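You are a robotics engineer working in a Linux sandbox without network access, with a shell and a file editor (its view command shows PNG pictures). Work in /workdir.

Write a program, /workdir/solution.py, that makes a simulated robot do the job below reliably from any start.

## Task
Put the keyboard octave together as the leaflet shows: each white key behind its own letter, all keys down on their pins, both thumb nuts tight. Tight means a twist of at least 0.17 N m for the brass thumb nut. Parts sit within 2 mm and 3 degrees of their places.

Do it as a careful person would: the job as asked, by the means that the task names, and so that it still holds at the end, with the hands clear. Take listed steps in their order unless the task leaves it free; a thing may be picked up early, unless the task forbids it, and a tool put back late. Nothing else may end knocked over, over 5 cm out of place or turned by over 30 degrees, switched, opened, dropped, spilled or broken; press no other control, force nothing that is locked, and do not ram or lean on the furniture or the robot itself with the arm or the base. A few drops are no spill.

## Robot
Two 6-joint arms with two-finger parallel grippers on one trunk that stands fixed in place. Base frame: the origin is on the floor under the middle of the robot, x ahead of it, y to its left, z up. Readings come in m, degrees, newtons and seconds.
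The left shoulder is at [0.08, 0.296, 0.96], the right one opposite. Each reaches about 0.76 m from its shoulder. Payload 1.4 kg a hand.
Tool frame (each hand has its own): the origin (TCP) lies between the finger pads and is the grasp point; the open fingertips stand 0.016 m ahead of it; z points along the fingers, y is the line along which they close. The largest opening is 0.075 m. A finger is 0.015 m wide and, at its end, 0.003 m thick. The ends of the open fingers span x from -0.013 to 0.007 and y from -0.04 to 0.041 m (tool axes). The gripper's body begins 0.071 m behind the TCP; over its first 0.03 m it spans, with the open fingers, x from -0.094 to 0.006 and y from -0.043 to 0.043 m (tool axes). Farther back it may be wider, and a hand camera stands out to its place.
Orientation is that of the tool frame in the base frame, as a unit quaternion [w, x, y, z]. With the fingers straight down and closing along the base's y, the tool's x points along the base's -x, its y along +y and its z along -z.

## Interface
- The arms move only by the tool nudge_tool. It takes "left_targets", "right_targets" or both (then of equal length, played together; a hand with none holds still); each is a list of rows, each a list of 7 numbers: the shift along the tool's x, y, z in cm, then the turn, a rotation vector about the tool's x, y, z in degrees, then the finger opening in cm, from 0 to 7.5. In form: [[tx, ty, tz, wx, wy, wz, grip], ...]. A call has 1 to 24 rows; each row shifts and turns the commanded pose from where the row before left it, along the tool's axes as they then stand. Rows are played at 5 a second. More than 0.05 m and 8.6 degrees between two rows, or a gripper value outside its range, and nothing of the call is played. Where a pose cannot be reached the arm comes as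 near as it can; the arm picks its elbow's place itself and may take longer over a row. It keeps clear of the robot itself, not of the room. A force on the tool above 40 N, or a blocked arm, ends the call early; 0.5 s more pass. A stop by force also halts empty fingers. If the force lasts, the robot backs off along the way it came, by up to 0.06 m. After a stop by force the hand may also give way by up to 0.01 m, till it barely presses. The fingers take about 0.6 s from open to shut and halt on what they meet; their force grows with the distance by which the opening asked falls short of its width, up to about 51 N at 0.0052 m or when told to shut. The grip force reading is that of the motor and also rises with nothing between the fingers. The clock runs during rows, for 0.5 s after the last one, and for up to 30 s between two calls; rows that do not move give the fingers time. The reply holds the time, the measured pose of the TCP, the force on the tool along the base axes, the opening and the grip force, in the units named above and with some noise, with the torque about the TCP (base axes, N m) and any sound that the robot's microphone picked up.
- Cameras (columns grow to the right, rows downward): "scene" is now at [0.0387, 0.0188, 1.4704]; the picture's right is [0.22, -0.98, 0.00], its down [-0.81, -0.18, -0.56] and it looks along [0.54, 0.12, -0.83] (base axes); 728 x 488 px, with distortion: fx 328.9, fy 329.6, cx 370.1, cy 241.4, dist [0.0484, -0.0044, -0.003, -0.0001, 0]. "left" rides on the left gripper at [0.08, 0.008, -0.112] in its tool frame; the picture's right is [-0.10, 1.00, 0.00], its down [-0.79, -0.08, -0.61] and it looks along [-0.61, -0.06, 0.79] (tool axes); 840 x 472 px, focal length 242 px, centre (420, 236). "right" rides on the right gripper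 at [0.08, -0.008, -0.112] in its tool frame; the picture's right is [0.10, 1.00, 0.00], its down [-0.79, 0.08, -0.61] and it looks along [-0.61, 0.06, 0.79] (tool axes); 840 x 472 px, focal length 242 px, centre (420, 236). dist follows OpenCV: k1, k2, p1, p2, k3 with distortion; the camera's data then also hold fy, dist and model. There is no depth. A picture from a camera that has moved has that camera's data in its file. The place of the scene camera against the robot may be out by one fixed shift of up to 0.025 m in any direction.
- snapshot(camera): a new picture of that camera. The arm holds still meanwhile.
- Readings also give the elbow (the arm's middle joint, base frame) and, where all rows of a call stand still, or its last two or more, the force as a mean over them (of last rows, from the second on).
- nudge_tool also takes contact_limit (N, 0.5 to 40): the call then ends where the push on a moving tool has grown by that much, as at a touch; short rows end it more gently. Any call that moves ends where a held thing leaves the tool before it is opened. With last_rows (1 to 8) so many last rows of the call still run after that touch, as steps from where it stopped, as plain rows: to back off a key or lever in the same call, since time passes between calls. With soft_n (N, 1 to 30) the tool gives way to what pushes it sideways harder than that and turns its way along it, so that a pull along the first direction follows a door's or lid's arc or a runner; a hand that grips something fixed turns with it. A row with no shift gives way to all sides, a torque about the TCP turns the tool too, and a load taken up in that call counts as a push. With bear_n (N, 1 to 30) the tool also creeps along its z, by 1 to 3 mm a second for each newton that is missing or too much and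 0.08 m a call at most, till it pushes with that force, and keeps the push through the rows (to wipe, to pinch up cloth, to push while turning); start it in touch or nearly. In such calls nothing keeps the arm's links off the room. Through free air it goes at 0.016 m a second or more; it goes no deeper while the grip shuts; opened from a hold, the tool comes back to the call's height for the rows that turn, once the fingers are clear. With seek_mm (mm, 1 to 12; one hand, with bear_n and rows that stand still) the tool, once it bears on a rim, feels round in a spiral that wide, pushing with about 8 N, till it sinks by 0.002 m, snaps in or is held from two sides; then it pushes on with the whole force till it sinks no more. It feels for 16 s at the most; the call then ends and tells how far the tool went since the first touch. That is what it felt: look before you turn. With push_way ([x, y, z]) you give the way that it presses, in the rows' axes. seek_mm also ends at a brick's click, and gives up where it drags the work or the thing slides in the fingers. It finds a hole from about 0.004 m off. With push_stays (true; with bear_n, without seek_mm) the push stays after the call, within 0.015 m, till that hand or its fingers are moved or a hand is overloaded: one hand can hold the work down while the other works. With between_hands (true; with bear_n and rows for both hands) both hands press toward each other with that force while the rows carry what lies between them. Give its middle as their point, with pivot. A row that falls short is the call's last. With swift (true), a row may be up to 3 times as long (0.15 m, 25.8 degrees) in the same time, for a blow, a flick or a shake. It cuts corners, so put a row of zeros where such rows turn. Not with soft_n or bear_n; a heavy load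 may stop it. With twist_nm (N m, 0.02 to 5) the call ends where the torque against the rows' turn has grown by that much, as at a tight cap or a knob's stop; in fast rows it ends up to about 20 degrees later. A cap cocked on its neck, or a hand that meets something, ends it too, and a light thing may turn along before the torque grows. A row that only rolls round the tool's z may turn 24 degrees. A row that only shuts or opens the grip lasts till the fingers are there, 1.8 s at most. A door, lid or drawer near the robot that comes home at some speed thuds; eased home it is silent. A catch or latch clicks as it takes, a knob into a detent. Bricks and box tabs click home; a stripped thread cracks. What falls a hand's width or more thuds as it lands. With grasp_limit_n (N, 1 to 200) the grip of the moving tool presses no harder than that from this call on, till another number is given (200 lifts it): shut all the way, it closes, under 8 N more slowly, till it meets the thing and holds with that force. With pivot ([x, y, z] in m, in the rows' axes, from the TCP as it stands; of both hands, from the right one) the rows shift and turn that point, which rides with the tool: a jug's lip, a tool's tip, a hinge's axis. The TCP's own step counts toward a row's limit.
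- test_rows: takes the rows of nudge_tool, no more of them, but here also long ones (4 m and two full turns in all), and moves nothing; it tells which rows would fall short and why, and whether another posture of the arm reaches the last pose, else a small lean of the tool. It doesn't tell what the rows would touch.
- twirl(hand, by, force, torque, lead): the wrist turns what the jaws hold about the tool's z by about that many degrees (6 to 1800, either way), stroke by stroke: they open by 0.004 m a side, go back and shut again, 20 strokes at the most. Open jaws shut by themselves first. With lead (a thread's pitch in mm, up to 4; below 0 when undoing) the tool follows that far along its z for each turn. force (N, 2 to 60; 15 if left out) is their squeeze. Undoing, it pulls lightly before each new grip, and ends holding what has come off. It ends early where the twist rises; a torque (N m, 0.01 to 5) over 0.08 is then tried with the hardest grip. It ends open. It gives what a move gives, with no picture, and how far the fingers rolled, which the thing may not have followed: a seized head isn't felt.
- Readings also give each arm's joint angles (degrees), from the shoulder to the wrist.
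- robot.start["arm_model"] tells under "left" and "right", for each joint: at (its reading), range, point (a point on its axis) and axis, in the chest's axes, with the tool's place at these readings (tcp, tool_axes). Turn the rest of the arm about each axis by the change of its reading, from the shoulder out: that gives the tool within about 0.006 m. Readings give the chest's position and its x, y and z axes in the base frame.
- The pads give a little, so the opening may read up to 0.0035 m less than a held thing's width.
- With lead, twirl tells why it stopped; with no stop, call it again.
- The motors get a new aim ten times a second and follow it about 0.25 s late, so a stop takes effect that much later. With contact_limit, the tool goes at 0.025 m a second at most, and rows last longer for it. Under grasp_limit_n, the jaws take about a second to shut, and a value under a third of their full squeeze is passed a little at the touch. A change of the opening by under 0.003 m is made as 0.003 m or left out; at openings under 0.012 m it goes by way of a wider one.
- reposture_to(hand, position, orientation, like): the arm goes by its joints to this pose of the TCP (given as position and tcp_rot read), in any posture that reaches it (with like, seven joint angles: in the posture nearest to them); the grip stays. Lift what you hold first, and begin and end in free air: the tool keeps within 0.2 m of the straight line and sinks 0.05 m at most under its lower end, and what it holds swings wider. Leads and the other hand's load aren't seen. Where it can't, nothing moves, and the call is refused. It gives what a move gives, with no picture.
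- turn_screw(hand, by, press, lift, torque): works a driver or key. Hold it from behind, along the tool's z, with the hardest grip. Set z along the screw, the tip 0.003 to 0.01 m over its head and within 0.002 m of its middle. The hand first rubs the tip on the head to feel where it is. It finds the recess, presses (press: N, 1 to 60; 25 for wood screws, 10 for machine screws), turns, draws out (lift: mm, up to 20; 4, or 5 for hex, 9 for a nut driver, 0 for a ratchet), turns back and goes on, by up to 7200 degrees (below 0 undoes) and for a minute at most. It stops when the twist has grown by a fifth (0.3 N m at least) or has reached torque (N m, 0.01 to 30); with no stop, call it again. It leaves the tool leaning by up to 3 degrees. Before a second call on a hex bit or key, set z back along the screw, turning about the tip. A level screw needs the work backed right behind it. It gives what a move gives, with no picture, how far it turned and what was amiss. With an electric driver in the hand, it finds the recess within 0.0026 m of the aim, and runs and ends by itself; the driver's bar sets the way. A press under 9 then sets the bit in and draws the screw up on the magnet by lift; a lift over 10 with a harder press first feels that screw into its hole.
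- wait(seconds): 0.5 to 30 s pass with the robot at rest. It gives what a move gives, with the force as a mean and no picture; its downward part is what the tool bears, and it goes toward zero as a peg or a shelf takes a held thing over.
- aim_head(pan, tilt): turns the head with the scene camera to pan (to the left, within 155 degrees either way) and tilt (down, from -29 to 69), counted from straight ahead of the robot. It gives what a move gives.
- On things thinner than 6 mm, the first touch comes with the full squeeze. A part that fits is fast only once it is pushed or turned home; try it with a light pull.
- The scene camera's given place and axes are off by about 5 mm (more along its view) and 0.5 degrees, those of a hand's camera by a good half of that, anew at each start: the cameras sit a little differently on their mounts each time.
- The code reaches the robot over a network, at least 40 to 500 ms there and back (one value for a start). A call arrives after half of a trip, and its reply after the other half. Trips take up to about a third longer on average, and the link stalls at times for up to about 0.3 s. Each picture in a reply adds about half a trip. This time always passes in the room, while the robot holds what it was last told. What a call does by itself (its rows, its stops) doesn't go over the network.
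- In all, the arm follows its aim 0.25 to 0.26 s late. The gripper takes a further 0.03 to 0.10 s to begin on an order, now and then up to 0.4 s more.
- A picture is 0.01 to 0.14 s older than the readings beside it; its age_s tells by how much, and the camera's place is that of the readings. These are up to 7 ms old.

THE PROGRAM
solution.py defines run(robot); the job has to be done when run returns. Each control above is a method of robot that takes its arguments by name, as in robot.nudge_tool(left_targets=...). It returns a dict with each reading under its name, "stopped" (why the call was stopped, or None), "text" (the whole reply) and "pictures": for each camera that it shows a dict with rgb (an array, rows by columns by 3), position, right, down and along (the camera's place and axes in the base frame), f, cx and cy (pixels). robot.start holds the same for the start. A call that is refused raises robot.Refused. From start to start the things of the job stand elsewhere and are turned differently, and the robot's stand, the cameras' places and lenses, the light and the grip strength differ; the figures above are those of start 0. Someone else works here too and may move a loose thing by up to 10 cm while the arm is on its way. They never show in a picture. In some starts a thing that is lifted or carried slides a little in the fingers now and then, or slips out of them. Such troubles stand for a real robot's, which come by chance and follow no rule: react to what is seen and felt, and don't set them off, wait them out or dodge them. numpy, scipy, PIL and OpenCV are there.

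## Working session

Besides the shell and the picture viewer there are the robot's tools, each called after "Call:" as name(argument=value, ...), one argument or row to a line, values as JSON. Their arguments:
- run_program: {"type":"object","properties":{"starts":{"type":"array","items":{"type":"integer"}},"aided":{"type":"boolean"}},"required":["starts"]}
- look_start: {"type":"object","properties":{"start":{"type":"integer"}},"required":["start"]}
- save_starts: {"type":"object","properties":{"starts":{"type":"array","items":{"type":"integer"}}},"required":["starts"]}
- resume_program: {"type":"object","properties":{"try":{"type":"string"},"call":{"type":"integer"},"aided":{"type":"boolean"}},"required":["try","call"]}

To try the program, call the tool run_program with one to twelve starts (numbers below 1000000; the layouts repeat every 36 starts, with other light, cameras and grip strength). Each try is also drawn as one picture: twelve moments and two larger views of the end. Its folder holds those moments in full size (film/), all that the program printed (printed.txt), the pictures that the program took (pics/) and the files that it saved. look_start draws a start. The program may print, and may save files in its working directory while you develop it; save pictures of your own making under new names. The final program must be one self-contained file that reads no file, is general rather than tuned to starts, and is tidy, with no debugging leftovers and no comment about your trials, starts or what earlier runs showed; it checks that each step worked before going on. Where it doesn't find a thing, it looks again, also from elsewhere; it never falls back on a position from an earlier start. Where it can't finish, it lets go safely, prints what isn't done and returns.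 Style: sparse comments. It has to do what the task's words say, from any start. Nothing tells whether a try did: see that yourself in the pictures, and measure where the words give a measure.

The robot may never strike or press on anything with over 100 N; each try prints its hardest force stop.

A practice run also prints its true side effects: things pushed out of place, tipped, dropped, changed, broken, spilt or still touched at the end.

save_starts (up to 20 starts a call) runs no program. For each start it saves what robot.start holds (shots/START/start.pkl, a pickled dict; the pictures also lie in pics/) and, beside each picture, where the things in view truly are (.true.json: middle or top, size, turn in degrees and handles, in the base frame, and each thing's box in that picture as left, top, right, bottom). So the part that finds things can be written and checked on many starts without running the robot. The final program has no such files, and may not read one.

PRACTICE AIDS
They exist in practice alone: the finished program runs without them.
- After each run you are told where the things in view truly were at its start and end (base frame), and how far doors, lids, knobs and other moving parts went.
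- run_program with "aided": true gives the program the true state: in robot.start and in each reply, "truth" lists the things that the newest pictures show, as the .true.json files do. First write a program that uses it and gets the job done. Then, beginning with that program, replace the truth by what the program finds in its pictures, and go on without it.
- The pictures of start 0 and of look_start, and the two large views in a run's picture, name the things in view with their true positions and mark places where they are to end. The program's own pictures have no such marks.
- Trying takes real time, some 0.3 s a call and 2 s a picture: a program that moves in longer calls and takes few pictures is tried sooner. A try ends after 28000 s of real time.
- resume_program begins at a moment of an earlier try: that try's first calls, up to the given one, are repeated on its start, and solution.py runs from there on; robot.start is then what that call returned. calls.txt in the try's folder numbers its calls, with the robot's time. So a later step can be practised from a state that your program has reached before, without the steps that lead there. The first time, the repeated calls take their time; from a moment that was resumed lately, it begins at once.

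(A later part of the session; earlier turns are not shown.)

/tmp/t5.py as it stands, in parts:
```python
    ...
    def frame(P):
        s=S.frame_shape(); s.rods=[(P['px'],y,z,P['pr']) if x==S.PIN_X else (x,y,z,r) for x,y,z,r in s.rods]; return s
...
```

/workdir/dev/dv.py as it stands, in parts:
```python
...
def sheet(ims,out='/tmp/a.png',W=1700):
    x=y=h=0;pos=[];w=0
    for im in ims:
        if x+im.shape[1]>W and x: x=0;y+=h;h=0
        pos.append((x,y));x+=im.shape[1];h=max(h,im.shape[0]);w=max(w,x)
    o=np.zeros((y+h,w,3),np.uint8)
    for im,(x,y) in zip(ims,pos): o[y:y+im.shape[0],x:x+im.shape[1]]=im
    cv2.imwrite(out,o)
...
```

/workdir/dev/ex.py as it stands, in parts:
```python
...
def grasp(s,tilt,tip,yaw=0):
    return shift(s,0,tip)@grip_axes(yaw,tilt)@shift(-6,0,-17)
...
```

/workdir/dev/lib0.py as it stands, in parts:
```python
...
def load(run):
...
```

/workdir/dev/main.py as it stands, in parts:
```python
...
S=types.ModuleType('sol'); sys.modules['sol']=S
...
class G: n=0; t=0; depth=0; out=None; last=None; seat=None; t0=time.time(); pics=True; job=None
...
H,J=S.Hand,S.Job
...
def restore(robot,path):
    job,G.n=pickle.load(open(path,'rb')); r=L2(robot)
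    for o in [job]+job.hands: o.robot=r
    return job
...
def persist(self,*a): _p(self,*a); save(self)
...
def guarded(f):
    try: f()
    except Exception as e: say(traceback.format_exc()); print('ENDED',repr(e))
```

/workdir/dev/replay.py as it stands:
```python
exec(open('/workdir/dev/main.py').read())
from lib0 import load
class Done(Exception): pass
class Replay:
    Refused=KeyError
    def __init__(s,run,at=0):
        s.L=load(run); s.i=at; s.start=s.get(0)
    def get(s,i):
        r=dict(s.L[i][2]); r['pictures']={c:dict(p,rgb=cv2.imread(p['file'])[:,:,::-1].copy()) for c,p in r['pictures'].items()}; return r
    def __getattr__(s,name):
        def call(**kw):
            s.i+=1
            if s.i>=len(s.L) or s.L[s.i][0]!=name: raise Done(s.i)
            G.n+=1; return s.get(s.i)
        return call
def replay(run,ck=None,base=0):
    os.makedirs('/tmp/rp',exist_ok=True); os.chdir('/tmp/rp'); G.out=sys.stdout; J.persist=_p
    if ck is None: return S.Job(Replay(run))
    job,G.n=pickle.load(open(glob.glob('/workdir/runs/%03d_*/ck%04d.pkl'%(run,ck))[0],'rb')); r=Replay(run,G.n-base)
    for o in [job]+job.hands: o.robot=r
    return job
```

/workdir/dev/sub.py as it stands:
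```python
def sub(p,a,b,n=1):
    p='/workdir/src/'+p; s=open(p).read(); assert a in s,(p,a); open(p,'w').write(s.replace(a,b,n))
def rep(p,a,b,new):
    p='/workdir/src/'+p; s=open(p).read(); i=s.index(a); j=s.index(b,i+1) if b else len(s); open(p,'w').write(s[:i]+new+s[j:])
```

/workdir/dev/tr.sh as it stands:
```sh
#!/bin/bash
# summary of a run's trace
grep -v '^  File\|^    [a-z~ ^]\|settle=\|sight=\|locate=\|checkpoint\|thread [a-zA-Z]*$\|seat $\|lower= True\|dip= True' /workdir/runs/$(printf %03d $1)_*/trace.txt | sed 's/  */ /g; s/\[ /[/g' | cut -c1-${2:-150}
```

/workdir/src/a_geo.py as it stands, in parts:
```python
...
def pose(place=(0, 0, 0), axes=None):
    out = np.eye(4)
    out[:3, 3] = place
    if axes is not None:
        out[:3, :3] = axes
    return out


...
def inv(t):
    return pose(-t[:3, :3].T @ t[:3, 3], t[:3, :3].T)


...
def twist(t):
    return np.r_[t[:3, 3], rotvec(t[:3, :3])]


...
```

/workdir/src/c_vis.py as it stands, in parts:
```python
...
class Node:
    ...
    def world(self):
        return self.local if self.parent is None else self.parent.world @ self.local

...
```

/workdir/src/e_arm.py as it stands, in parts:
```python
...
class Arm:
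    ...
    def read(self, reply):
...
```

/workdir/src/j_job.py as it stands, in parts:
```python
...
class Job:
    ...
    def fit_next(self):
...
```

View /tmp/a.png

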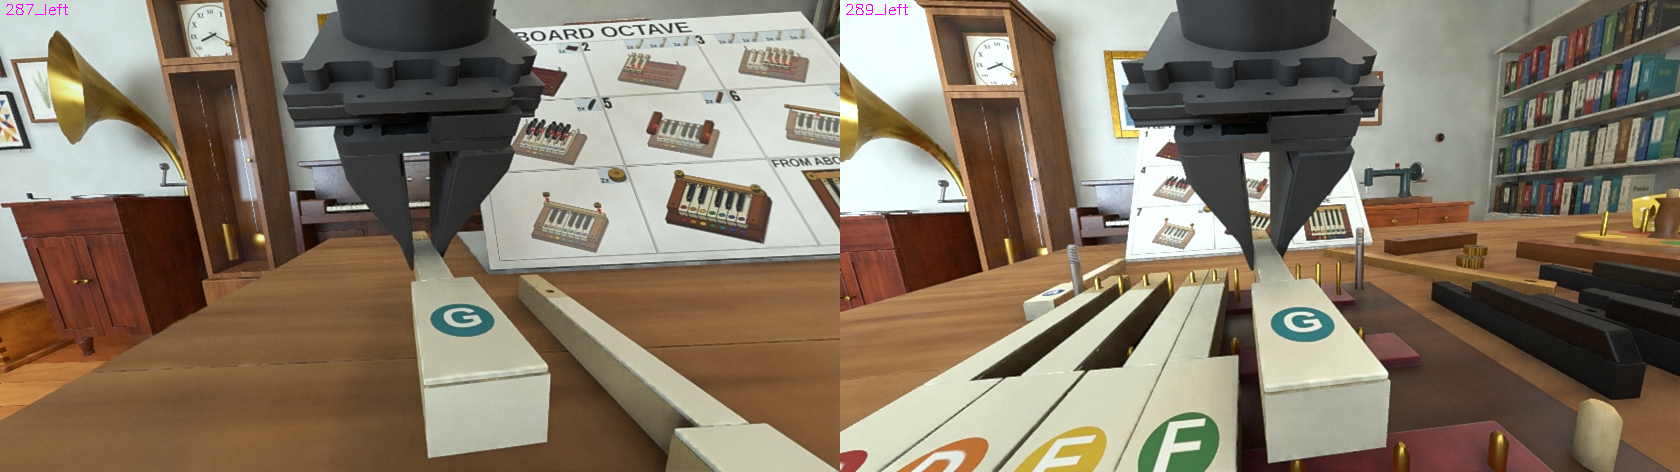

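```bash
cd /workdir && cat > /tmp/t.py <<'E'
exec(open('/workdir/dev/replay.py').read())
job=replay(15,236,135)
h=job.hands[0]
_s=H.sight
def sight(self,*a,**k):
    print('before',tw(self.pose),S.twist(self.fix)); r=_s(self,*a,**k); print('after',tw(self.pose),S.twist(self.fix)); print(self.q, self.lags); return r
H.sight=sight
try: job.fit_next()
except Exception as e: print(repr(e))
L=load(15)
print(np.array(L[-2][1]['left_targets'])); print(L[-2][2]['text'])
print(np.array(L[-4][1]['left_targets'])); print(L[-4][2]['text'])
E
python3 /tmp/t.py | cut -c1-400
```

```text
 236    0  carry G(685,349,5)0.00 left cost 1.9 tilt 42 at [-20.   0.   4.] -> None
 238    0    locate= 1.00/140 fix [-0.65 -4.5  -2.04] yaw 4.9
 240    0    locate= 0.99/97 fix [-0.86 -4.66 -1.66] yaw 4.8
 250    0   pick= open 11.0 score 0.93 in hand [ 1.76  0.08  3.57 -0.03 -0.58  0.25]
 250    0   thread G
before [503.06 105.57 805.34   1.35 136.21  -1.65] [ 0.73  4.73 13.11  0.   -0.   -0.  ]
 252    0    sight= [18.94 -2.08 25.32 -0.91 -3.27  0.38] fr 0.80 held 0.51 [ 2.43  5.79 -1.63]
after [507.07 106.39 804.04   0.83 136.36  -1.76] [-2.07 -0.92 40.    0.    0.    0.01]
[ 28.65  34.15 111.18  -6.79 105.09  20.2 ] [[ 0.02  0.46  0.  ]
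 [ 0.35  1.82 -0.01]
 [-0.73  1.07 -0.04]
 [ 0.22  0.85 -0.03]
 [-0.11  0.78  0.  ]
 [ 0.08  0.77  0.  ]]
 254    0   thread RAISED Stopped('the left arm stopped (stopped in row 4 (left hand): the force on the tool passed its limit at 54 N (the readings are from after the stop); the commanded pose is now the measured one)')
 254    0  carry RAISED Stopped('the left arm stopped (stopped in row 4 (left hand): the force on the tool passed its limit at 54 N (the readings are from after the stop); the commanded pose is now the measured one)')
Stopped('the left arm stopped (stopped in row 4 (left hand): the force on the tool passed its limit at 54 N (the readings are from after the stop); the commanded pose is now the measured one)')
[[ 1.53  0.05  3.61  0.38 -0.48  0.05  0.  ]
 [ 1.96  0.28  3.43  0.37 -0.49  0.06  0.  ]
 [-0.69 -0.32 -2.08  0.23  0.77 -0.17  0.  ]
 [ 0.75  0.02 -0.34 -0.16  1.2   0.1   0.  ]
 [ 0.15 -0.1  -0.17  0.03  0.38 -0.02  0.  ]
 [ 0.06 -0.04 -0.06  0.01  0.14 -0.01  0.  ]
 [ 0.    0.    0.    0.    0.    0.    0.  ]
 [ 0.12  0.29  0.88 -0.83 -0.38  0.14  0.  ]]
t: 428.0
left_position: [0.5307, 0.085, 0.8049]
left_tcp_rot: [0.417, 0.017, 0.908, -0.027]
left_force: [0.9, -1.1, 1.1]
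left_moment: [0.09, -0.1, 0.08]
left_opening: 0.011
left_grip_force: 51.0
left_joint angles: [28.8, 38.6, 0.0, 107.3, -12.8, 108.0, 18.8]
left_elbow: [0.2221, 0.211, 1.1659]
right_position: [0.1238, -0.5992, 1.005]
right_tcp_rot: [0.083, 0.626, 0.773, -0.068]
right_force: [0.3, -0.4, 0.1]
right_moment: [0.04, 0.0, 0.05]
right_opening: 0.0228
right_grip_force: 0.1
right_joint angles: [-78.0, 5.8, 0.0, 91.9, 70.0, 90.1, 0.0]
right_elbow: [0.07, -0.346, 1.223]
left joints allow a turn about the tool's z of: [140.0, -100.0]
chest position: [-0.0001, 0.0002, 0.9599]
chest axes: [[1.0, 0.0, 0.0002], [0.0, 1.0, 0.0], [-0.0002, 0.0, 1.0]]
head pan, tilt: [12.5, 56.1]
stops so far: 1, the hardest at 54 N
stopped in row 4 (left hand): the force on the tool passed its limit at 54 N (the readings are from after the stop); the commanded pose is now the measured one
[[-3.53 -0.01 -2.27 -0.09 -3.66  0.18  0.  ]
 [-1.19 -0.01 -0.76 -0.02 -1.24  0.06  0.  ]
 [-0.71 -0.01 -0.45 -0.01 -0.74  0.04  0.  ]
 [-0.26 -0.   -0.16 -0.01 -0.27  0.01  0.  ]
 [ 1.16 -3.91 -0.44  0.34  0.64 -0.41  0.  ]
 [ 0.98 -3.41 -0.94  0.77  0.37  0.1   0.  ]
 [ 1.23 -3.25 -1.12  0.75  0.33  0.12  0.  ]
 [ 1.45 -3.06 -1.29  0.73  0.29  0.15  0.  ]
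 [ 1.67 -2.84 -1.45  0.71  0.25  0.17  0.  ]
 [ 1.86 -2.6  -1.59  0.7   0.2   0.18  0.  ]
 [ 2.03 -2.34 -1.71  0.7   0.15  0.2   0.  ]
 [ 2.18 -2.05 -1.82  0.7   0.1   0.21  0.  ]
 [ 2.3  -1.75 -1.91  0.7   0.05  0.23  0.  ]
 [ 1.31 -0.84 -1.08  0.39  0.01  0.13  0.  ]
 [ 0.79 -0.46 -0.66  0.24 -0.    0.08  0.  ]
 [ 0.29 -0.16 -0.24  0.09 -0.    0.03  0.  ]
 [ 4.26  0.99  2.18 -2.    5.19  1.53  0.  ]
 [ 0.9   0.2   0.5  -0.43  1.11  0.33  0.  ]
 [ 0.54  0.12  0.3  -0.26  0.67  0.2   0.  ]
 [ 0.2   0.04  0.11 -0.09  0.24  0.07  0.  ]
 [ 0.    0.    0.    0.    0.    0.    0.  ]
 [-1.82 -0.25 -0.75  1.13 -1.51 -0.09  0.  ]]
t: 426.0
left_position: [0.4983, 0.0933, 0.805]
left_tcp_rot: [0.37, 0.022, 0.928, -0.033]
left_force: [-2.6, 1.6, 3.1]
left_moment: [0.02, -0.07, 0.02]
left_opening: 0.011
left_grip_force: 51.2
left_joint angles: [28.6, 34.2, 0.0, 111.2, -6.8, 105.1, 20.2]
left_elbow: [0.2079, 0.2187, 1.1781]
right_position: [0.1237, -0.5992, 1.005]
right_tcp_rot: [0.083, 0.626, 0.773, -0.068]
right_force: [0.6, -0.6, -0.2]
right_moment: [0.0, -0.02, 0.01]
right_opening: 0.0228
right_grip_force: 0.2
right_joint angles: [-78.0, 5.8, 0.0, 91.9, 70.0, 90.1, 0.0]
right_elbow: [0.07, -0.346, 1.223]
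left joints allow a turn about the tool's z of: [140.0, -100.0]
chest position: [-0.0001, 0.0002, 0.9599]
chest axes: [[1.0, 0.0, 0.0001], [0.0, 1.0, 0.0], [-0.0001, 0.0, 1.0]]
head pan, tilt: [12.5, 56.1]
```

```bash
cd /workdir && cat > /tmp/t.py <<'E'
exec(open('/workdir/dev/replay.py').read())
for ck in (159,208,236):
    job=replay(15,ck,135); print(ck,np.linalg.svd(job.hands[0].frame_fix[:3,:3])[1]-1, '%.1e'%np.abs(np.linalg.svd(job.hands[0].frame_fix[:3,:3])[1]-1).max(),'%.1e'%np.abs(np.linalg.svd(job.bench.frame.world[:3,:3])[1]-1).max())
E
python3 /tmp/t.py; python3 - <<'E'
exec(open('/workdir/dev/sub.py').read())
sub('a_geo.py','    return pose(-t[:3, :3].T @ t[:3, 3], t[:3, :3].T)','    return np.linalg.inv(t)')
E
```

```text
159 [ 0. -0. -0.] 1.3e-09 1.1e-16
208 [ 0. -0. -0.] 2.5e-05 7.8e-16
236 [ 0.01 -0.01 -0.02] 1.8e-02 7.8e-16
```

```bash
cd /workdir && cat > solution.py <<'E'
exec(open('/workdir/dev/main.py').read())
def run(robot):
    job=restore(robot,'/workdir/runs/015_start0/ck0236.pkl'); b=job.bench
    for h in job.hands: h.fix=h.frame_fix=S.EYE
    def work():
        while job.bench.todo[0][1]!='nut': job.persist(job.fit_next)
    guarded(work)
E
```

```text
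(no output)
```

Call:
resume_program(
  try="015_start0",
  call=236,
)

```text
start 0: the program ran to its end; ended at 2564 s after 1619 calls; force stops 0; side effects: key sharp0 is still touched; picture: runs/016_start0/film.png
truly, at the start (base frame, m): red dot key middle [0.486, 0.339, 0.748], turned -93.0 degrees; orange dot key middle [0.681, 0.434, 0.748], turned -81.0 degrees; yellow dot key middle [0.511, 0.456, 0.748], turned -101.0 degrees; green dot key middle [0.462, 0.292, 0.748], turned -90.0 degrees; teal dot key middle [0.682, 0.342, 0.748], turned -85.0 degrees; blue dot key middle [0.65, 0.278, 0.748], turned -89.0 degrees; purple dot key middle [0.461, 0.397, 0.748], turned -87.0 degrees; black key middle [0.491, -0.05, 0.754], turned -94.0 degrees; black key middle [0.454, -0.094, 0.754], turned -89.0 degrees; black key middle [0.454, -0.139, 0.754], turned -84.0 degrees; black key middle [0.508, -0.177, 0.754], turned -93.0 degrees; black key middle [0.469, -0.217, 0.754], turned -99.0 degrees; cheek block middle [0.708, -0.191, 0.751], turned 8.0 degrees; cheek block middle [0.564, -0.273, 0.751], turned -80.0 degrees; stop rail middle [0.425, 0.15, 0.746], turned -90.0 degrees; brass thumb nut middle [0.607, -0.151, 0.747], turned -90.0 degrees
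truly, at the end (base frame, m): red dot key middle [0.469, 0.192, 0.773], turned -92.0 degrees; orange dot key middle [0.468, 0.169, 0.773], turned -92.0 degrees; yellow dot key middle [0.467, 0.145, 0.773], turned -92.0 degrees; green dot key middle [0.468, 0.122, 0.773], turned -92.0 degrees; teal dot key middle [0.467, 0.098, 0.773], turned -92.0 degrees; blue dot key middle [0.465, 0.075, 0.773], turned -92.0 degrees; purple dot key middle [0.465, 0.051, 0.773], turned -92.0 degrees; black key middle [0.501, 0.109, 0.807], turned -92.0 degrees; black key middle [0.493, 0.183, 0.779], turned -92.0 degrees; black key middle [0.492, 0.153, 0.779], turned -92.0 degrees; black key middle [0.508, -0.177, 0.754], turned -93.0 degrees; black key middle [0.491, 0.112, 0.779], turned -91.0 degrees; cheek block middle [0.708, -0.191, 0.751], turned 8.0 degrees; cheek block middle [0.564, -0.273, 0.751], turned -80.0 degrees; stop rail middle [0.62, -0.082, 0.746], turned -150.0 degrees; brass thumb nut middle [0.607, -0.151, 0.747], turned -90.0 degrees
Looking again: the black key stays up.
Looking again: the black key doesn't go onto its pin.
ENDED AttributeError("'Hand' object has no attribute 'put_back'")
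```

```bash
cd /workdir; dev/tr.sh 16 160 | head -80; grep -c . runs/016_start0/trace.txt
```

```text
 236 402 carry G(685,349,5)0.00 left cost 1.8 tilt 42 at [-20. 0. 4.] -> None
 245 415 pick= open 11.0 score 0.92 in hand [-0.76 0.12 -0.03 -0.02 0.36 0.19]
 265 440 inspect= [-0.14 0.11 0.11 -0.02 0.24 0.16] 0.98
 265 440 carry= True real 132
 265 440 carry A(653,285,0)0.00 left cost 1.2 tilt 36 at [-21. 0. 4.] -> None
 273 452 pick= open 11.0 score 0.98 in hand [0.96 0.01 0.66 0.05 -0.32 -0.12]
 303 484 inspect= [-0.26 -0.2 0.14 -0.01 0.14 -0.16] 1.00
 303 484 carry= True real 178
 303 484 carry B(464,407,0)0.00 left cost 0.5 tilt 20 at [-25. 0. 4.] -> None
 311 497 pick= open 11.8 score 0.98 in hand [-0.69 -0.01 0.56 -0.03 -0.2 0.23]
 332 523 inspect= [0.03 -0.1 0.16 0.08 0.09 0.02] 0.99
 332 523 carry= True real 216
 332 523 carry black(457,-84,0)0.45 left cost 0.8 tilt 28 at [-22. 0. 18.] -> None
 340 534 pick= open 9.9 score 0.89 in hand [0.26 -0.01 1.04 -0.02 0.12 -0.05]
 364 566 lower= False [0.3 1.25 1.96 0.11 0.26 0.13]
 370 572 inspect= [-0.2 0.01 1.06 0.15 -0.63 0.14] 0.87
 370 572 carry= True real 276
 370 572 carry black(458,-130,6)0.32 left cost 1.8 tilt 42 at [-22. 0. 18.] -> None
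 384 592 pick= open 11.0 score 0.85 in hand [-2.29 -0.15 2. -0.09 1.44 0.12]
 479 695 inspect= [-0.25 0.27 0.45 0.14 0.37 0.14] 0.87
 479 695 carry= True real 528
 479 695 carry black(473,-208,-9)0.39 right cost 1.8 tilt 42 at [-22. 0. 18.] -> None
 490 716 pick= open 9.9 score 0.88 in hand [-1.06 0.06 -2.45 0.06 1.97 0.12]
 507 739 dip= False [-0.32 -0.85 21.85 -0.14 0.26 0.03]
 543 774 dip= False [-0.43 -0.86 21.87 0.01 -0.16 0.17]
 636 879 lower= False [6.22 6.18 21.31 1.55 -2.72 -0.29]
 709 965 lower= False [5.81 4.38 21.3 1.13 -2.78 -0.32]
 782 1051 lower= False [5.63 5.55 21.49 1.65 -2.27 -0.71]
 855 1138 lower= False [7.64 7.62 21.58 2.34 -2.66 0.18]
 898 1189 inspect= [-0.31 -0.01 0.7 0.19 1.75 -0.26] 0.90
 898 1189 press right
 906 1202 inspect= [-0.21 -0.02 1.64 0.38 1. -0.21] 0.93
 906 1202 press right
 914 1215 inspect= [-0.25 -0.06 -2.28 -0.07 3.46 0.18] 0.90
 914 1215 press right
 921 1226 inspect= [-0.15 -0.01 0.95 0.34 1.38 -0.2 ] 0.91
 921 1226 press right
 928 1238 carry RAISED Trouble('the black key stays up')
 933 1251 survey= frame [460.58 131.72 -1.52] 0.91 black(494,-41,-4)0.41 black(512,-168,-3)0.35 black(751,237,-89)0.12 rail(624,-73,29)0.33 cheek(713,-182,98)0.
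 933 1251 carry black(494,-41,-4)0.41 left cost 0.7 tilt 28 at [-22. 0. 18.] -> None
 942 1271 pick= open 9.9 score 0.87 in hand [-0.52 -0.02 0.79 -0.1 0.2 0.16]
1016 1364 dip= False [6.23 -0.71 29.49 -0.87 -0.22 0.19]
1092 1476 dip= False [7.44 -1.16 29.45 -0.66 -1. 0.14]
1168 1588 dip= False [7.61 -1.95 29.35 -0.57 -0.99 0.08]
1244 1696 dip= False [7.65 -2.64 29.61 0.2 -0.82 0. ]
1320 1808 dip= False [8.87 -3.71 30.47 0.46 -2. -0.16]
1396 1916 dip= False [8.74 -4.92 30.74 0.67 -2.08 0.14]
1472 2028 dip= False [6.17 -4.13 30.51 1.84 -1.78 0.12]
1548 2138 dip= False [9.97 -3.73 30.37 1.46 -2. 0.2 ]
1624 2239 dip= False [8.55 -3.25 30.46 -0.04 -2. -0.14]
1700 2341 dip= False [12.14 -3.93 30.14 -0.24 -1.47 0.29]
1776 2452 dip= False [9.36 -3.59 30.24 -0.41 -1.49 0.2 ]
1852 2562 dip= False [11.42 -2.61 30.6 1.01 -2.17 0.6 ]
1855 2564 thread RAISED Trouble("the black key doesn't go onto its pin")
1855 2564 carry RAISED Trouble("the black key doesn't go onto its pin")
1855 2564 Traceback (most recent call last):
sol.Trouble: the black key doesn't go onto its pin

During handling of the above exception, another exception occurred:

Traceback (most recent call last):
AttributeError: 'Hand' object has no attribute 'put_back'

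410
```

```bash
cd /workdir && awk '$1>=332 && $1<=640' runs/016_start0/trace.txt | sed 's/  */ /g; s/\[ /[/g' | grep -v "settle=" | cut -c1-120
```

```text
 332 523 sight= fr 0.95
 332 523 inspect= [0.03 -0.1 0.16 0.08 0.09 0.02] 0.99
 332 523 carry= True real 216
 332 523 checkpoint 332 10
 332 523 carry black(457,-84,0)0.45 left cost 0.8 tilt 28 at [-22. 0. 18.] -> None
 334 526 locate= 0.68/82 fix [-2.23 3.91 -2.11] yaw 0.8
 336 528 locate= 0.86/77 fix [-2.03 3.71 -2.35] yaw 0.9
 340 534 pick= open 9.9 score 0.89 in hand [0.26 -0.01 1.04 -0.02 0.12 -0.05]
 340 534 thread black
 342 538 sight= [0.37 1.4 39.03 -1.01 -0.51 -0.22] fr 0.95 held 0.90 [-0.24 2.52 -0.59]
 353 550 sight= [0.88 -0.28 27.09 -0.18 -0.08 0.01] fr 0.95 held 0.93 [-0.41 2.91 -0.76]
 354 552 dip= True [-1.25 -0.58 20.18 0.01 0.66 -0.12]
 355 552 sight= [-0.7 0.13 20.64 0.15 0.43 0.05] fr 0.96 held 0.90 [-0.23 2.94 -0.92]
 355 552 seat 
 358 554 sight= [-0.27 0.06 17.45 0.08 0.53 -0. ] fr 0.96 held 0.90 [-0.33 2.96 -0.9 ]
 364 566 lower= False [0.3 1.25 1.96 0.11 0.26 0.13]
 365 566 sight= [-0.58 -0.03 2.97 0.27 0.16 -0.07] fr 0.93 held 0.87 [-0.71 3.34 -0.96]
 370 572 sight= fr 0.95
 370 572 inspect= [-0.2 0.01 1.06 0.15 -0.63 0.14] 0.87
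 370 572 carry= True real 276
 370 572 checkpoint 370 9
 370 572 carry black(458,-130,6)0.32 left cost 1.8 tilt 42 at [-22. 0. 18.] -> None
 372 577 locate= 0.65/83 fix [-6.06 2.34 -0.97] yaw 6.8
 374 579 locate= 0.84/70 fix [-4.08 3.81 -2.31] yaw 6.5
 384 592 pick= open 11.0 score 0.85 in hand [-2.29 -0.15 2. -0.09 1.44 0.12]
 384 592 thread black
 386 596 sight= [-1.84 0.47 32.21 0.2 1.32 -0.17] fr 0.94 held 0.85 [-2.76 1.9 1.84]
 393 604 sight= [1.23 -0.81 26.17 0. 0.71 -0.02] fr 0.92 held 0.89 [-2.68 1.88 1.83]
 398 608 sight= [0.5 0.98 26.63 0.43 0.82 0.27] fr 0.87 held 0.80 [-3.02 1.96 1.87]
 402 611 sight= [1.1 -1.31 26.4 -0.18 0.8 -0.14] fr 0.94 held 0.87 [-2.82 1.91 1.84]
 404 612 sight= [0.78 -0.64 26.08 0.03 0.89 -0.01] fr 0.93 held 0.90 [-2.59 1.88 1.8 ]
 405 614 dip= True [-1.8 0.26 18.1 0.39 1.82 -0.08]
 406 614 sight= [-2.24 0.57 18.18 0.46 1.61 -0.02] fr 0.92 held 0.95 [-2.93 2.03 1.61]
 406 614 seat 
 419 628 sight= [-1.62 0.7 17.44 0.3 1.1 -0.09] fr 0.93 held 0.86 [-3.24 2.08 1.76]
 432 642 sight= [-1.51 0.15 17.47 0.19 1.27 -0.08] fr 0.92 held 0.91 [-3.18 2.02 1.85]
 445 657 sight= [-1.48 0.5 17.62 0.3 1.32 -0.01] fr 0.92 held 0.90 [-3.18 2.01 1.89]
 458 671 sight= [-1.28 0.2 17.45 0.18 1.27 -0.09] fr 0.93 held 0.95 [-3.01 1.97 1.85]
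 471 685 sight= [-1.59 0.61 17.36 0.23 1.4 -0.01] fr 0.91 held 0.95 [-3.2 1.96 2.05]
 473 689 lower= True [-1.79 0.93 1.29 0.29 0.81 0.08]
 474 689 sight= [-3.18 1.07 2.16 0.36 0.77 -0.07] fr 0.91 held 0.92 [-4.83 2.51 2.13]
 479 695 sight= fr 0.91
 479 695 inspect= [-0.25 0.27 0.45 0.14 0.37 0.14] 0.87
 479 695 carry= True real 528
 479 695 checkpoint 479 8
 479 695 carry black(473,-208,-9)0.39 right cost 1.8 tilt 42 at [-22. 0. 18.] -> None
 483 707 locate= 0.69/71 fix [0.62 1.98 -1.54] yaw -9.2
 485 710 locate= 0.83/74 fix [0.14 2.5 -0.95] yaw -9.3
 490 716 pick= open 9.9 score 0.88 in hand [-1.06 0.06 -2.45 0.06 1.97 0.12]
 490 716 thread black
 492 721 sight= [0.15 0.9 36.01 0.6 0.29 -0.18] fr 0.89 held 0.96 [-1.13 -2.68 2.16]
 504 733 sight= [0.23 0.33 25.83 0.17 0.03 0.05] fr 0.92 held 0.91 [-1.33 -2.58 2.15]
 507 739 dip= False [-0.32 -0.85 21.85 -0.14 0.26 0.03]
 508 739 sight= [-0.47 -0.82 22.43 -0.36 0.17 -0.02] fr 0.92 held 0.88 [-1.33 -2.49 2.06]
 510 741 sight= [0.53 0.21 27.51 -0.03 0.16 0.02] fr 0.91 held 0.88 [-1.3 -2.53 2.07]
 515 745 sight= [0.74 -0.28 25.89 -0.37 -0.14 -0.07] fr 0.87 held 0.88 [-1.35 -2.49 2.06]
 528 759 sight= [1.17 -0.49 26.28 0.17 -0.61 -0.21] fr 0.91 held 0.87 [-1.38 -2.52 2.09]
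 535 765 sight= [-0.26 1.06 25.61 0.79 -0.11 0.03] fr 0.90 held 0.89 [-1.39 -2.52 2.09]
 540 769 sight= [0.31 0.35 26.36 0.37 -0.42 0.19] fr 0.92 held 0.88 [-1.43 -2.48 2.07]
 543 774 dip= False [-0.43 -0.86 21.87 0.01 -0.16 0.17]
 544 774 sight= [-0.24 -0.66 22.42 -0.12 -0.23 0.09] fr 0.93 held 0.85 [-1.47 -2.45 2.05]
 546 777 sight= [0.57 0.71 28.96 0.22 -0.17 0.22] fr 0.92 held 0.85 [-1.34 -2.49 2.03]
 559 790 sight= [-0.15 0.06 26.31 -0.04 0.26 -0.23] fr 0.92 held 0.90 [-1.33 -2.46 2.02]
 561 791 sight= [-0.88 0.94 26.07 0.14 0.48 -0.09] fr 0.94 held 0.88 [-1.37 -2.44 2. ]
 564 796 dip= True [-1.46 -0.38 21.18 -0.25 0.76 -0.1 ]
 565 796 sight= [-1.71 -0.36 21.46 -0.4 0.72 -0.21] fr 0.92 held 0.86 [-1.64 -2.37 2.03]
 565 796 seat 
 578 810 sight= [2.04 1.68 22.59 0.01 -0.94 -0.03] fr 0.90 held 0.88 [-1.43 -2.38 1.96]
 592 825 sight= [-0.13 0.52 22.77 0.02 -0.66 -0.12] fr 0.81 held 0.89 [-1.41 -2.34 1.9 ]
 606 842 sight= [0.64 2.05 22.53 0.38 -0.72 0.14] fr 0.90 held 0.87 [-1.46 -2.38 1.94]
 620 857 sight= [1.09 2.11 22.53 0.65 -0.91 0.01] fr 0.91 held 0.91 [-1.3 -2.36 1.87]
 634 874 sight= [1.02 1.9 22.59 0.71 -1.05 -0.07] fr 0.92 held 0.86 [-1.37 -2.31 1.83]
 636 879 lower= False [6.22 6.18 21.31 1.55 -2.72 -0.29]
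 637 879 sight= [6.34 6.73 22.18 1.04 -2.93 -0.27] fr 0.71 held 0.93 [-1.36 -2.48 1.95]
```

```bash
cd /workdir && ls runs/016_start0/d03[3-9]* runs/016_start0/d04* runs/016_start0/d05* | xargs -n1 basename | tr '\n' ' '
```

```text
d0332_inspect.jpg d0332_sight.jpg d0334_locate.jpg d0336_locate.jpg d0340_pick.jpg d0342_sight.jpg d0353_sight.jpg d0355_sight.jpg d0358_sight.jpg d0365_sight.jpg d0370_inspect.jpg d0370_sight.jpg d0372_locate.jpg d0374_locate.jpg d0384_pick.jpg d0386_sight.jpg d0393_sight.jpg d0398_sight.jpg d0402_sight.jpg d0404_sight.jpg d0406_sight.jpg d0419_sight.jpg d0432_sight.jpg d0445_sight.jpg d0458_sight.jpg d0471_sight.jpg d0474_sight.jpg d0479_inspect.jpg d0479_sight.jpg d0483_locate.jpg d0485_locate.jpg d0490_pick.jpg d0492_sight.jpg d0504_sight.jpg d0508_sight.jpg d0510_sight.jpg d0515_sight.jpg d0528_sight.jpg d0535_sight.jpg d0540_sight.jpg d0544_sight.jpg d0546_sight.jpg d0559_sight.jpg d0561_sight.jpg d0565_sight.jpg d0578_sight.jpg d0592_sight.jpg 
```

```bash
cd /workdir && python3 - <<'E'
import cv2,numpy as np
exec(open('/workdir/dev/dv.py').read())
ims=[cv2.imread('/workdir/runs/016_start0/'+f) for f in ('d0504_sight.jpg','d0578_sight.jpg','d0404_sight.jpg')]
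print([i.shape for i in ims])
sheet([i[:, 300:1400] for i in ims],W=1200)
E
```

```text
[(472, 1360, 3), (472, 1398, 3), (484, 1272, 3)]
```

View /tmp/a.png

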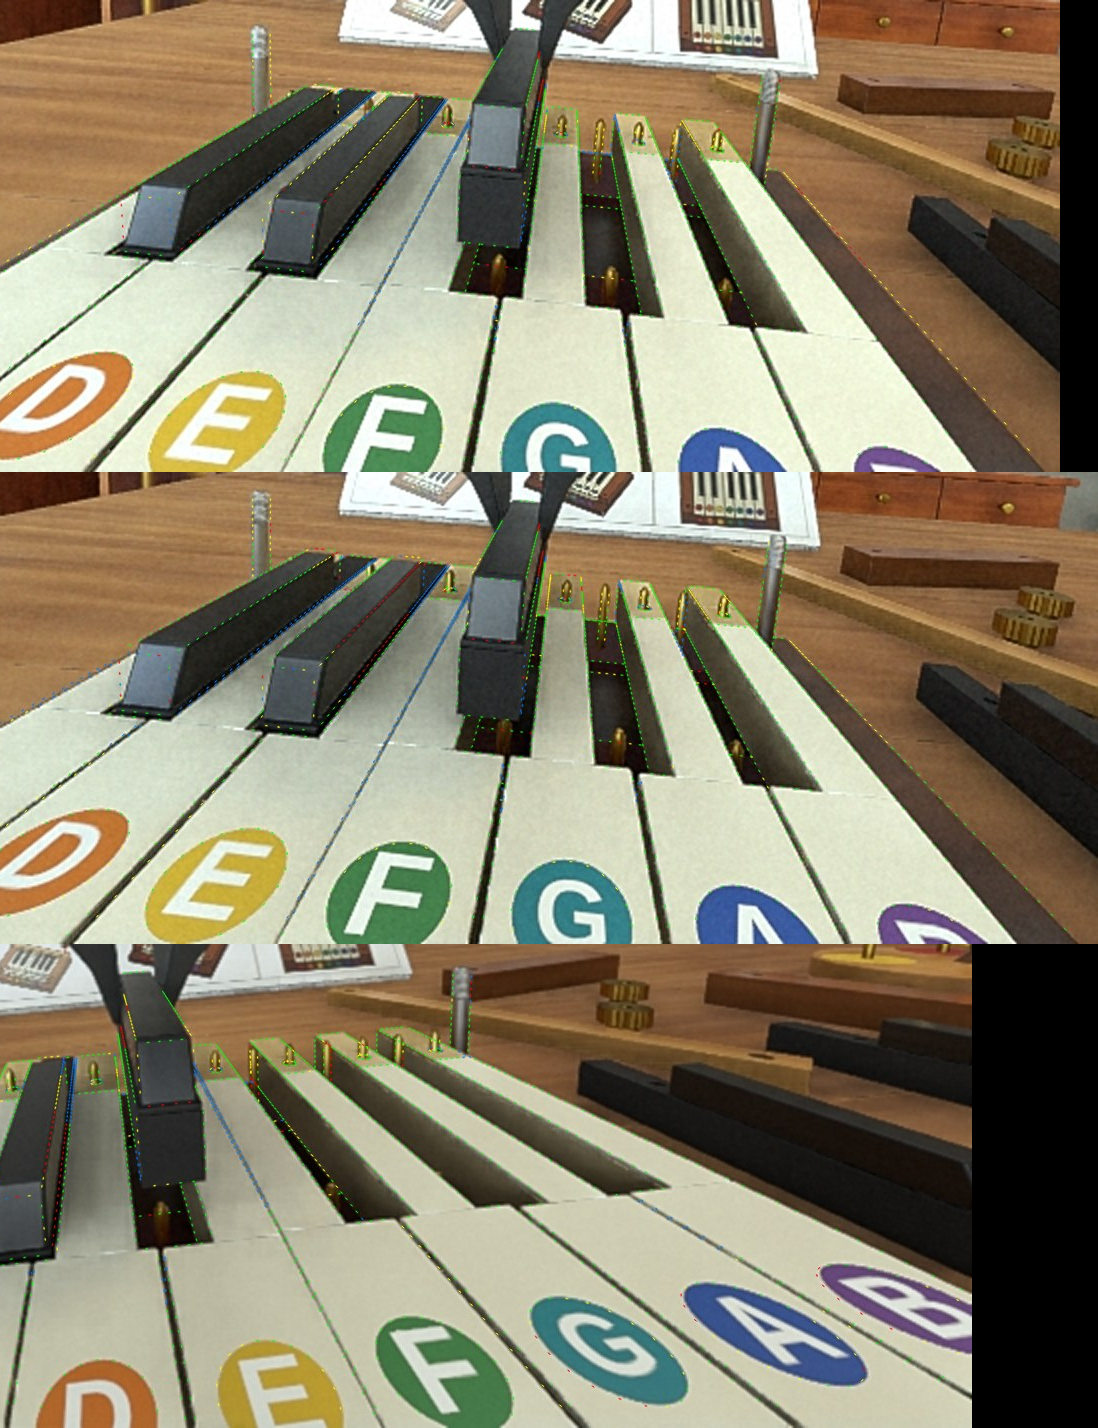

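```bash
cd /workdir && cat dev/cal.py dev/cal_parts5.py; python3 - <<'E'
import cv2,numpy as np
exec(open('/workdir/dev/dv.py').read())
L=load(16)
f=lambda n:cv2.imread(list(L[n-236][2]['pictures'].values())[0]['file'])[::-1,::-1]
g=lambda im:(255*(im/255.)**0.55).astype(np.uint8)
ims=[]
for n,box in ((334,(300,230,840,472)),(336,(300,230,840,472)),(370,(100,230,640,472))):
    im=g(f(n)); ims.append(cv2.resize(im[box[1]:box[3],box[0]:box[2]],None,fx=2.2,fy=2.2,interpolation=cv2.INTER_CUBIC))
sheet(ims,W=1200)
E
```

```text
exec(open('/workdir/dev/dv.py').read())
def calibrate(scenes,P,build,keys,reaches,sig=2.0,verbose=True,bias=True):
    """build(P) -> {name: shape}; nodes carry .name"""
    free=[]
    def rel(S): 
        o=[]
        for n in S[0].camera.chain()+[n for b in S[1] for n in b.chain()]:
            if n.sigma is not None and n not in o: o.append(n)
        return o
    for S in scenes:
        for n in rel(S):
            if n not in free: free.append(n)
    bodies={b for S in scenes for b in list(S[1])+list(S[2])}
    K=len(keys)+1
    for reach in reaches:
        sh=build(P); var=[build({**P,k:P[k]+0.002}) for k in keys]
        for b in bodies:
            if getattr(b,'name',None) in sh: b.shape=sh[b.name]
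        st=np.r_[np.full(K,sig**-2.0),np.concatenate([n.sigma for n in free])**-2.0]
        if not bias: st[K-1]=1e9
        N=np.diag(st); g=-st*np.r_[np.zeros(K),np.concatenate([twist(inv(n.prior)@n.local) for n in free])]
        tot=good=0; sets=[]
        for S in scenes:
            e=Edges(*S); e.search(reach); sets.append(e)
            if len(e.uv)<3: continue
            m=e.misses(); w=e.trust/(1+(m/(0.35*reach))**2)**2; fr=rel(S)
            Jp=np.zeros((len(m),K)); Jp[:,-1]=e.polarity
            for i,b in enumerate(e.bodies):
                mine=e.owner==i
                if not mine.any() or getattr(b,'name',None) not in sh: continue
                eye=apply(inv(b.world),e.view.camera.world[:3,3]); base=b.shape.edges(eye)[0]
                for k,s in enumerate(var):
                    pts=s[b.name].edges(eye)[0]
                    if pts.shape!=base.shape or np.abs(pts-base).max()<1e-9: continue
                    Jp[mine,k]=((e.view.pixels(apply(b.world,pts[e.index[mine]]))-e.uv[mine])*e.normal[mine]).sum(1)/0.002
            Jm=np.c_[Jp,e.jacobian(fr)]; ix=np.r_[np.arange(K),np.concatenate([K+6*free.index(n)+np.arange(6) for n in fr])]
            N[np.ix_(ix,ix)]+=Jm.T@(Jm*w[:,None]); g[ix]+=Jm.T@(w*m); tot+=e.trust.sum(); good+=(e.trust*(np.abs(m)<0.5)).sum()
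        d=np.linalg.solve(N,g)
        for k,x in zip(keys,d): P[k]+=1.2*x
        for n,s in zip(free,d[K:].reshape(-1,6)): n.local=n.local@untwist(1.2*s)
        if verbose: print('reach',reach,'good %.3f'%(good/tot),'bias %.2f'%d[K-1],flush=True)
    sd=np.sqrt(np.diag(np.linalg.inv(N)))
    print(', '.join('%s=%.2f(%.2f)'%(k,P[k],s) for k,s in zip(keys,sd)))
    return sets
def named(n,name): n.name=name; return n
MOUNT={'left':untwist(np.r_[79.79,7.67,-110.8,np.radians([-28.44,-31.38,91.77])]),'right':untwist(np.r_[80.11,-7.82,-110.6,np.radians([-30.57,-27.71,81.12])])}
src=open('/workdir/dev/cal_parts.py').read(); exec(src[:src.index("if __name__")])
P,cams,bs,MT=pickle.load(open('/tmp/parts7d.pkl','rb'))
for i in range(7):
    t=P['wt'] if i<3 else P['wt2']; P['tl%d'%i]=t; P['tr%d'%i]=-t
P['tl1']=7.3; P['tr1']=-7.3; P['o1']=0
PIN=[82.6-14.16*(i+.5) if i<5 else 11.8-13.486*(i-4.5) for i in range(12)]
for i in range(12): P['y%d'%i]=PIN[i]
P.update(xr=60.3,xm=2.2,xp=-46.5,pw2=23.6)
def white(p,i):
    s=Shape(); tl,tr=p['tl%d'%i],p['tr%d'%i]; o=p['o%d'%i]; l,r=o+p['wh'],o-p['wh']; z=p['wz']; f=p['wf']
    s.block(p['ws']-1,p['wr'],tr,tl,0,z); s.block(f,p['ws'],r,l,0,z)
    for zz in (0,z):
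        s.line((p['wr'],tr,zz),(p['wr'],tl,zz)); s.line((f,l,zz),(f,r,zz))
        for t,y in ((tl,l),(tr,r)):
            s.line((p['wr'],t,zz),(p['ws'],t,zz)); s.line((f,y,zz),(p['ws'],y,zz))
            if abs(y-t)>1.5: s.line((p['ws'],t,zz),(p['ws'],y,zz))
    for t,y in ((tl,l),(tr,r)):
        s.line((p['wr'],t,0),(p['wr'],t,z)); s.line((f,y,0),(f,y,z))
        if abs(y-t)>1.5: s.line((p['ws'],y,0),(p['ws'],y,z))
    s.line((p['wtan'],tr,z),(p['wtan'],tl,z)); s.ring(0,0,z,p['whole'],8); s.ring(p['wdx'],o,z,p['wdr'],20)
    return s
frame0=frame
def frame(p):
    s=frame0(p); z=p['h']+p['ft']
    for i in range(7): s.rod(p['xp'],(3-i)*p['pw2'],z+1,z+7,p['rp'])
    for i in range(12): s.rod(p['xr'],p['y%d'%i],z+1,z+20,p['rp'])
    for i in BL: s.rod(p['xm'],p['y%d'%i],z+1,z+7,p['rp'])
    return s
sh=build(P); flat=np.r_[3,3,0.01,1e-4,1e-4,0.03]
bodies=[named(Node(T@shift(0,-1.2 if n==1 else 0),sh[n],sigma=flat),n) for n,T in bs]; scenes=[]
for T,(h,p,r) in cams:
    cam=Node(T,sigma=spread(10,3)); scenes.append((View(pic(p),cam),bodies,[Node(inv(MT[h]),hand(75),cam,margin=3)]))
keys=[k for k in P if k not in('b','wt','wt2','wlip','wlz')]
sets=calibrate(scenes,P,build,keys,(3,3,2,2,2,1.5,1.5))
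pickle.dump((P,[(S[0].camera.local,c[1]) for S,c in zip(scenes,cams)],[(b.name,b.local) for b in bodies],MT),open('/workdir/dev/parts7e.pkl','wb'))
print(np.array([P['y%d'%i] for i in range(12)])-PIN)
F=bodies[-1]; ims=[]
for S in scenes:
    v=S[0]; eye=apply(inv(F.world),v.camera.world[:3,3])
    for c in ([60,75,38],[60,-75,38],[75,-98,55],[-45,98,30],[-45,-98,30]):
        w=apply(F.world,[c]); uv=v.pixels(w)[0]; d=np.linalg.norm(eye-c)
        if v.inside(uv,30) and apply(inv(v.camera.world),w)[0,2]>0 and v.clear(w,S[2])[0]: ims.append((d*apply(inv(v.camera.world),w)[0,2]/d,S,uv))
ims.sort(key=lambda x:x[0]); out=[]
for d,S,uv in ims[:10]:
    e=Edges(*S); out.append(draw(e,5,(int(uv[0])-30,int(uv[1])-30,int(uv[0])+30,int(uv[1])+30)))
sheet(out,W=1500)
```

View /tmp/a.png

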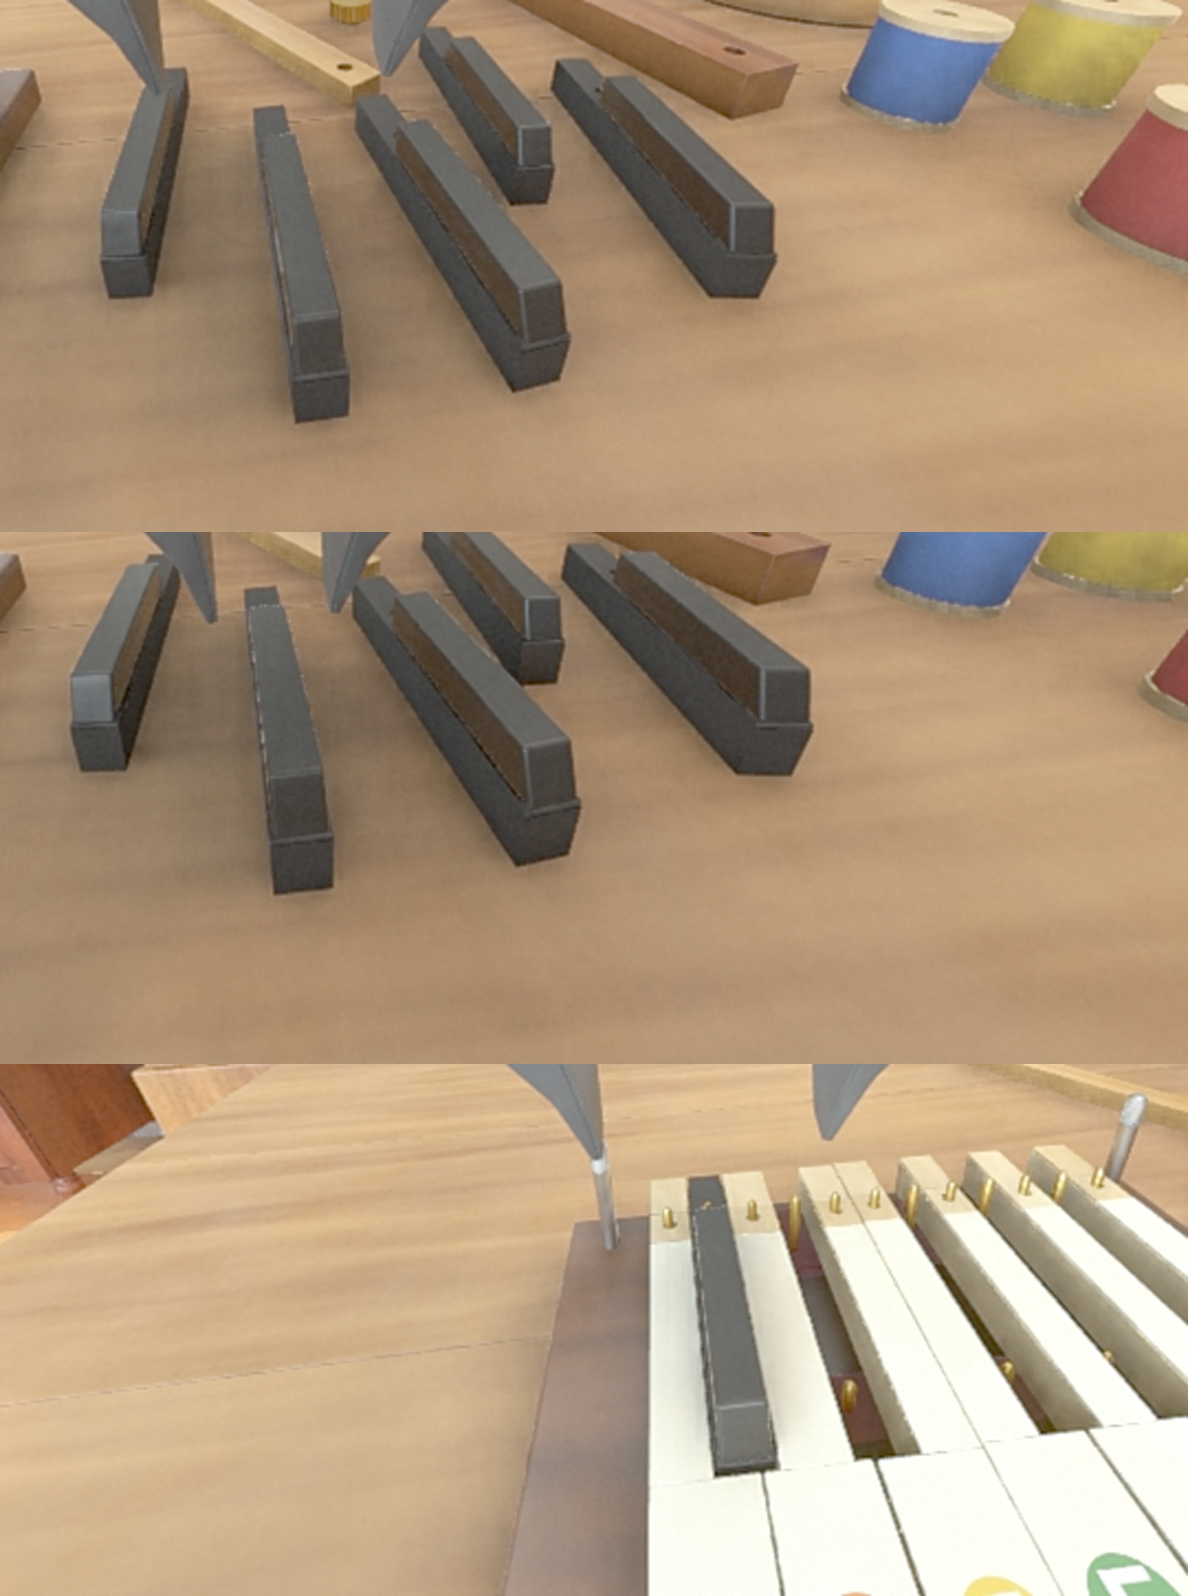

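```bash
cd /workdir && cat > /tmp/t.py <<'E'
exec(open('/workdir/dev/replay.py').read())
import copy
os.makedirs('/tmp/rp',exist_ok=True); os.chdir('/tmp/rp'); G.out=open('/dev/null','w'); J.persist=_p; G.pics=False
job,G.n=pickle.load(open('/workdir/runs/016_start0/ck0332.pkl','rb')); r=Replay(16,332-236)
for o in [job]+job.hands: o.robot=r
out=[]
def cap(name):
    f=getattr(H,name)
    def g(self,*a,**k):
        x=f(self,*a,**k); v=G.last[0]; b=self.bench
        p=list(r.L[r.i][2]['pictures'].values())[0]
        out.append(dict(n=G.n,what=name,p=p,cam=v.camera.world,mount=self.mount,open=self.opening,frame=b.frame.world,fitted=list(b.fitted),loose=[(q.kind,q.world) for q in b.loose],held=None if self.held is None else (self.held.kind,self.held.local),grasp=self.grasp.pose,hand=self.name))
        if G.n>640: raise Done
        return x
    setattr(H,name,g)
cap('sight'); cap('locate')
try:
    while 1: job.persist(job.fit_next)
except Done: pass
pickle.dump(out,open('/workdir/dev/views16.pkl','wb')); print([(o['n'],o['what']) for o in out])
E
time python3 /tmp/t.py
```

```text
[(334, 'locate'), (336, 'locate'), (342, 'sight'), (353, 'sight'), (355, 'sight'), (358, 'sight'), (365, 'sight'), (370, 'sight'), (372, 'locate'), (374, 'locate'), (386, 'sight'), (393, 'sight'), (398, 'sight'), (402, 'sight'), (404, 'sight'), (406, 'sight'), (419, 'sight'), (432, 'sight'), (445, 'sight'), (458, 'sight'), (471, 'sight'), (474, 'sight'), (479, 'sight'), (483, 'locate'), (485, 'locate'), (492, 'sight'), (504, 'sight'), (508, 'sight'), (510, 'sight'), (515, 'sight'), (528, 'sight'), (535, 'sight'), (540, 'sight'), (544, 'sight'), (546, 'sight'), (559, 'sight'), (561, 'sight'), (565, 'sight'), (578, 'sight'), (592, 'sight'), (606, 'sight'), (620, 'sight'), (634, 'sight'), (637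, 'sight'), (651, 'sight')]
real	0m9.753s
user	0m9.296s
sys	0m0.368s
```

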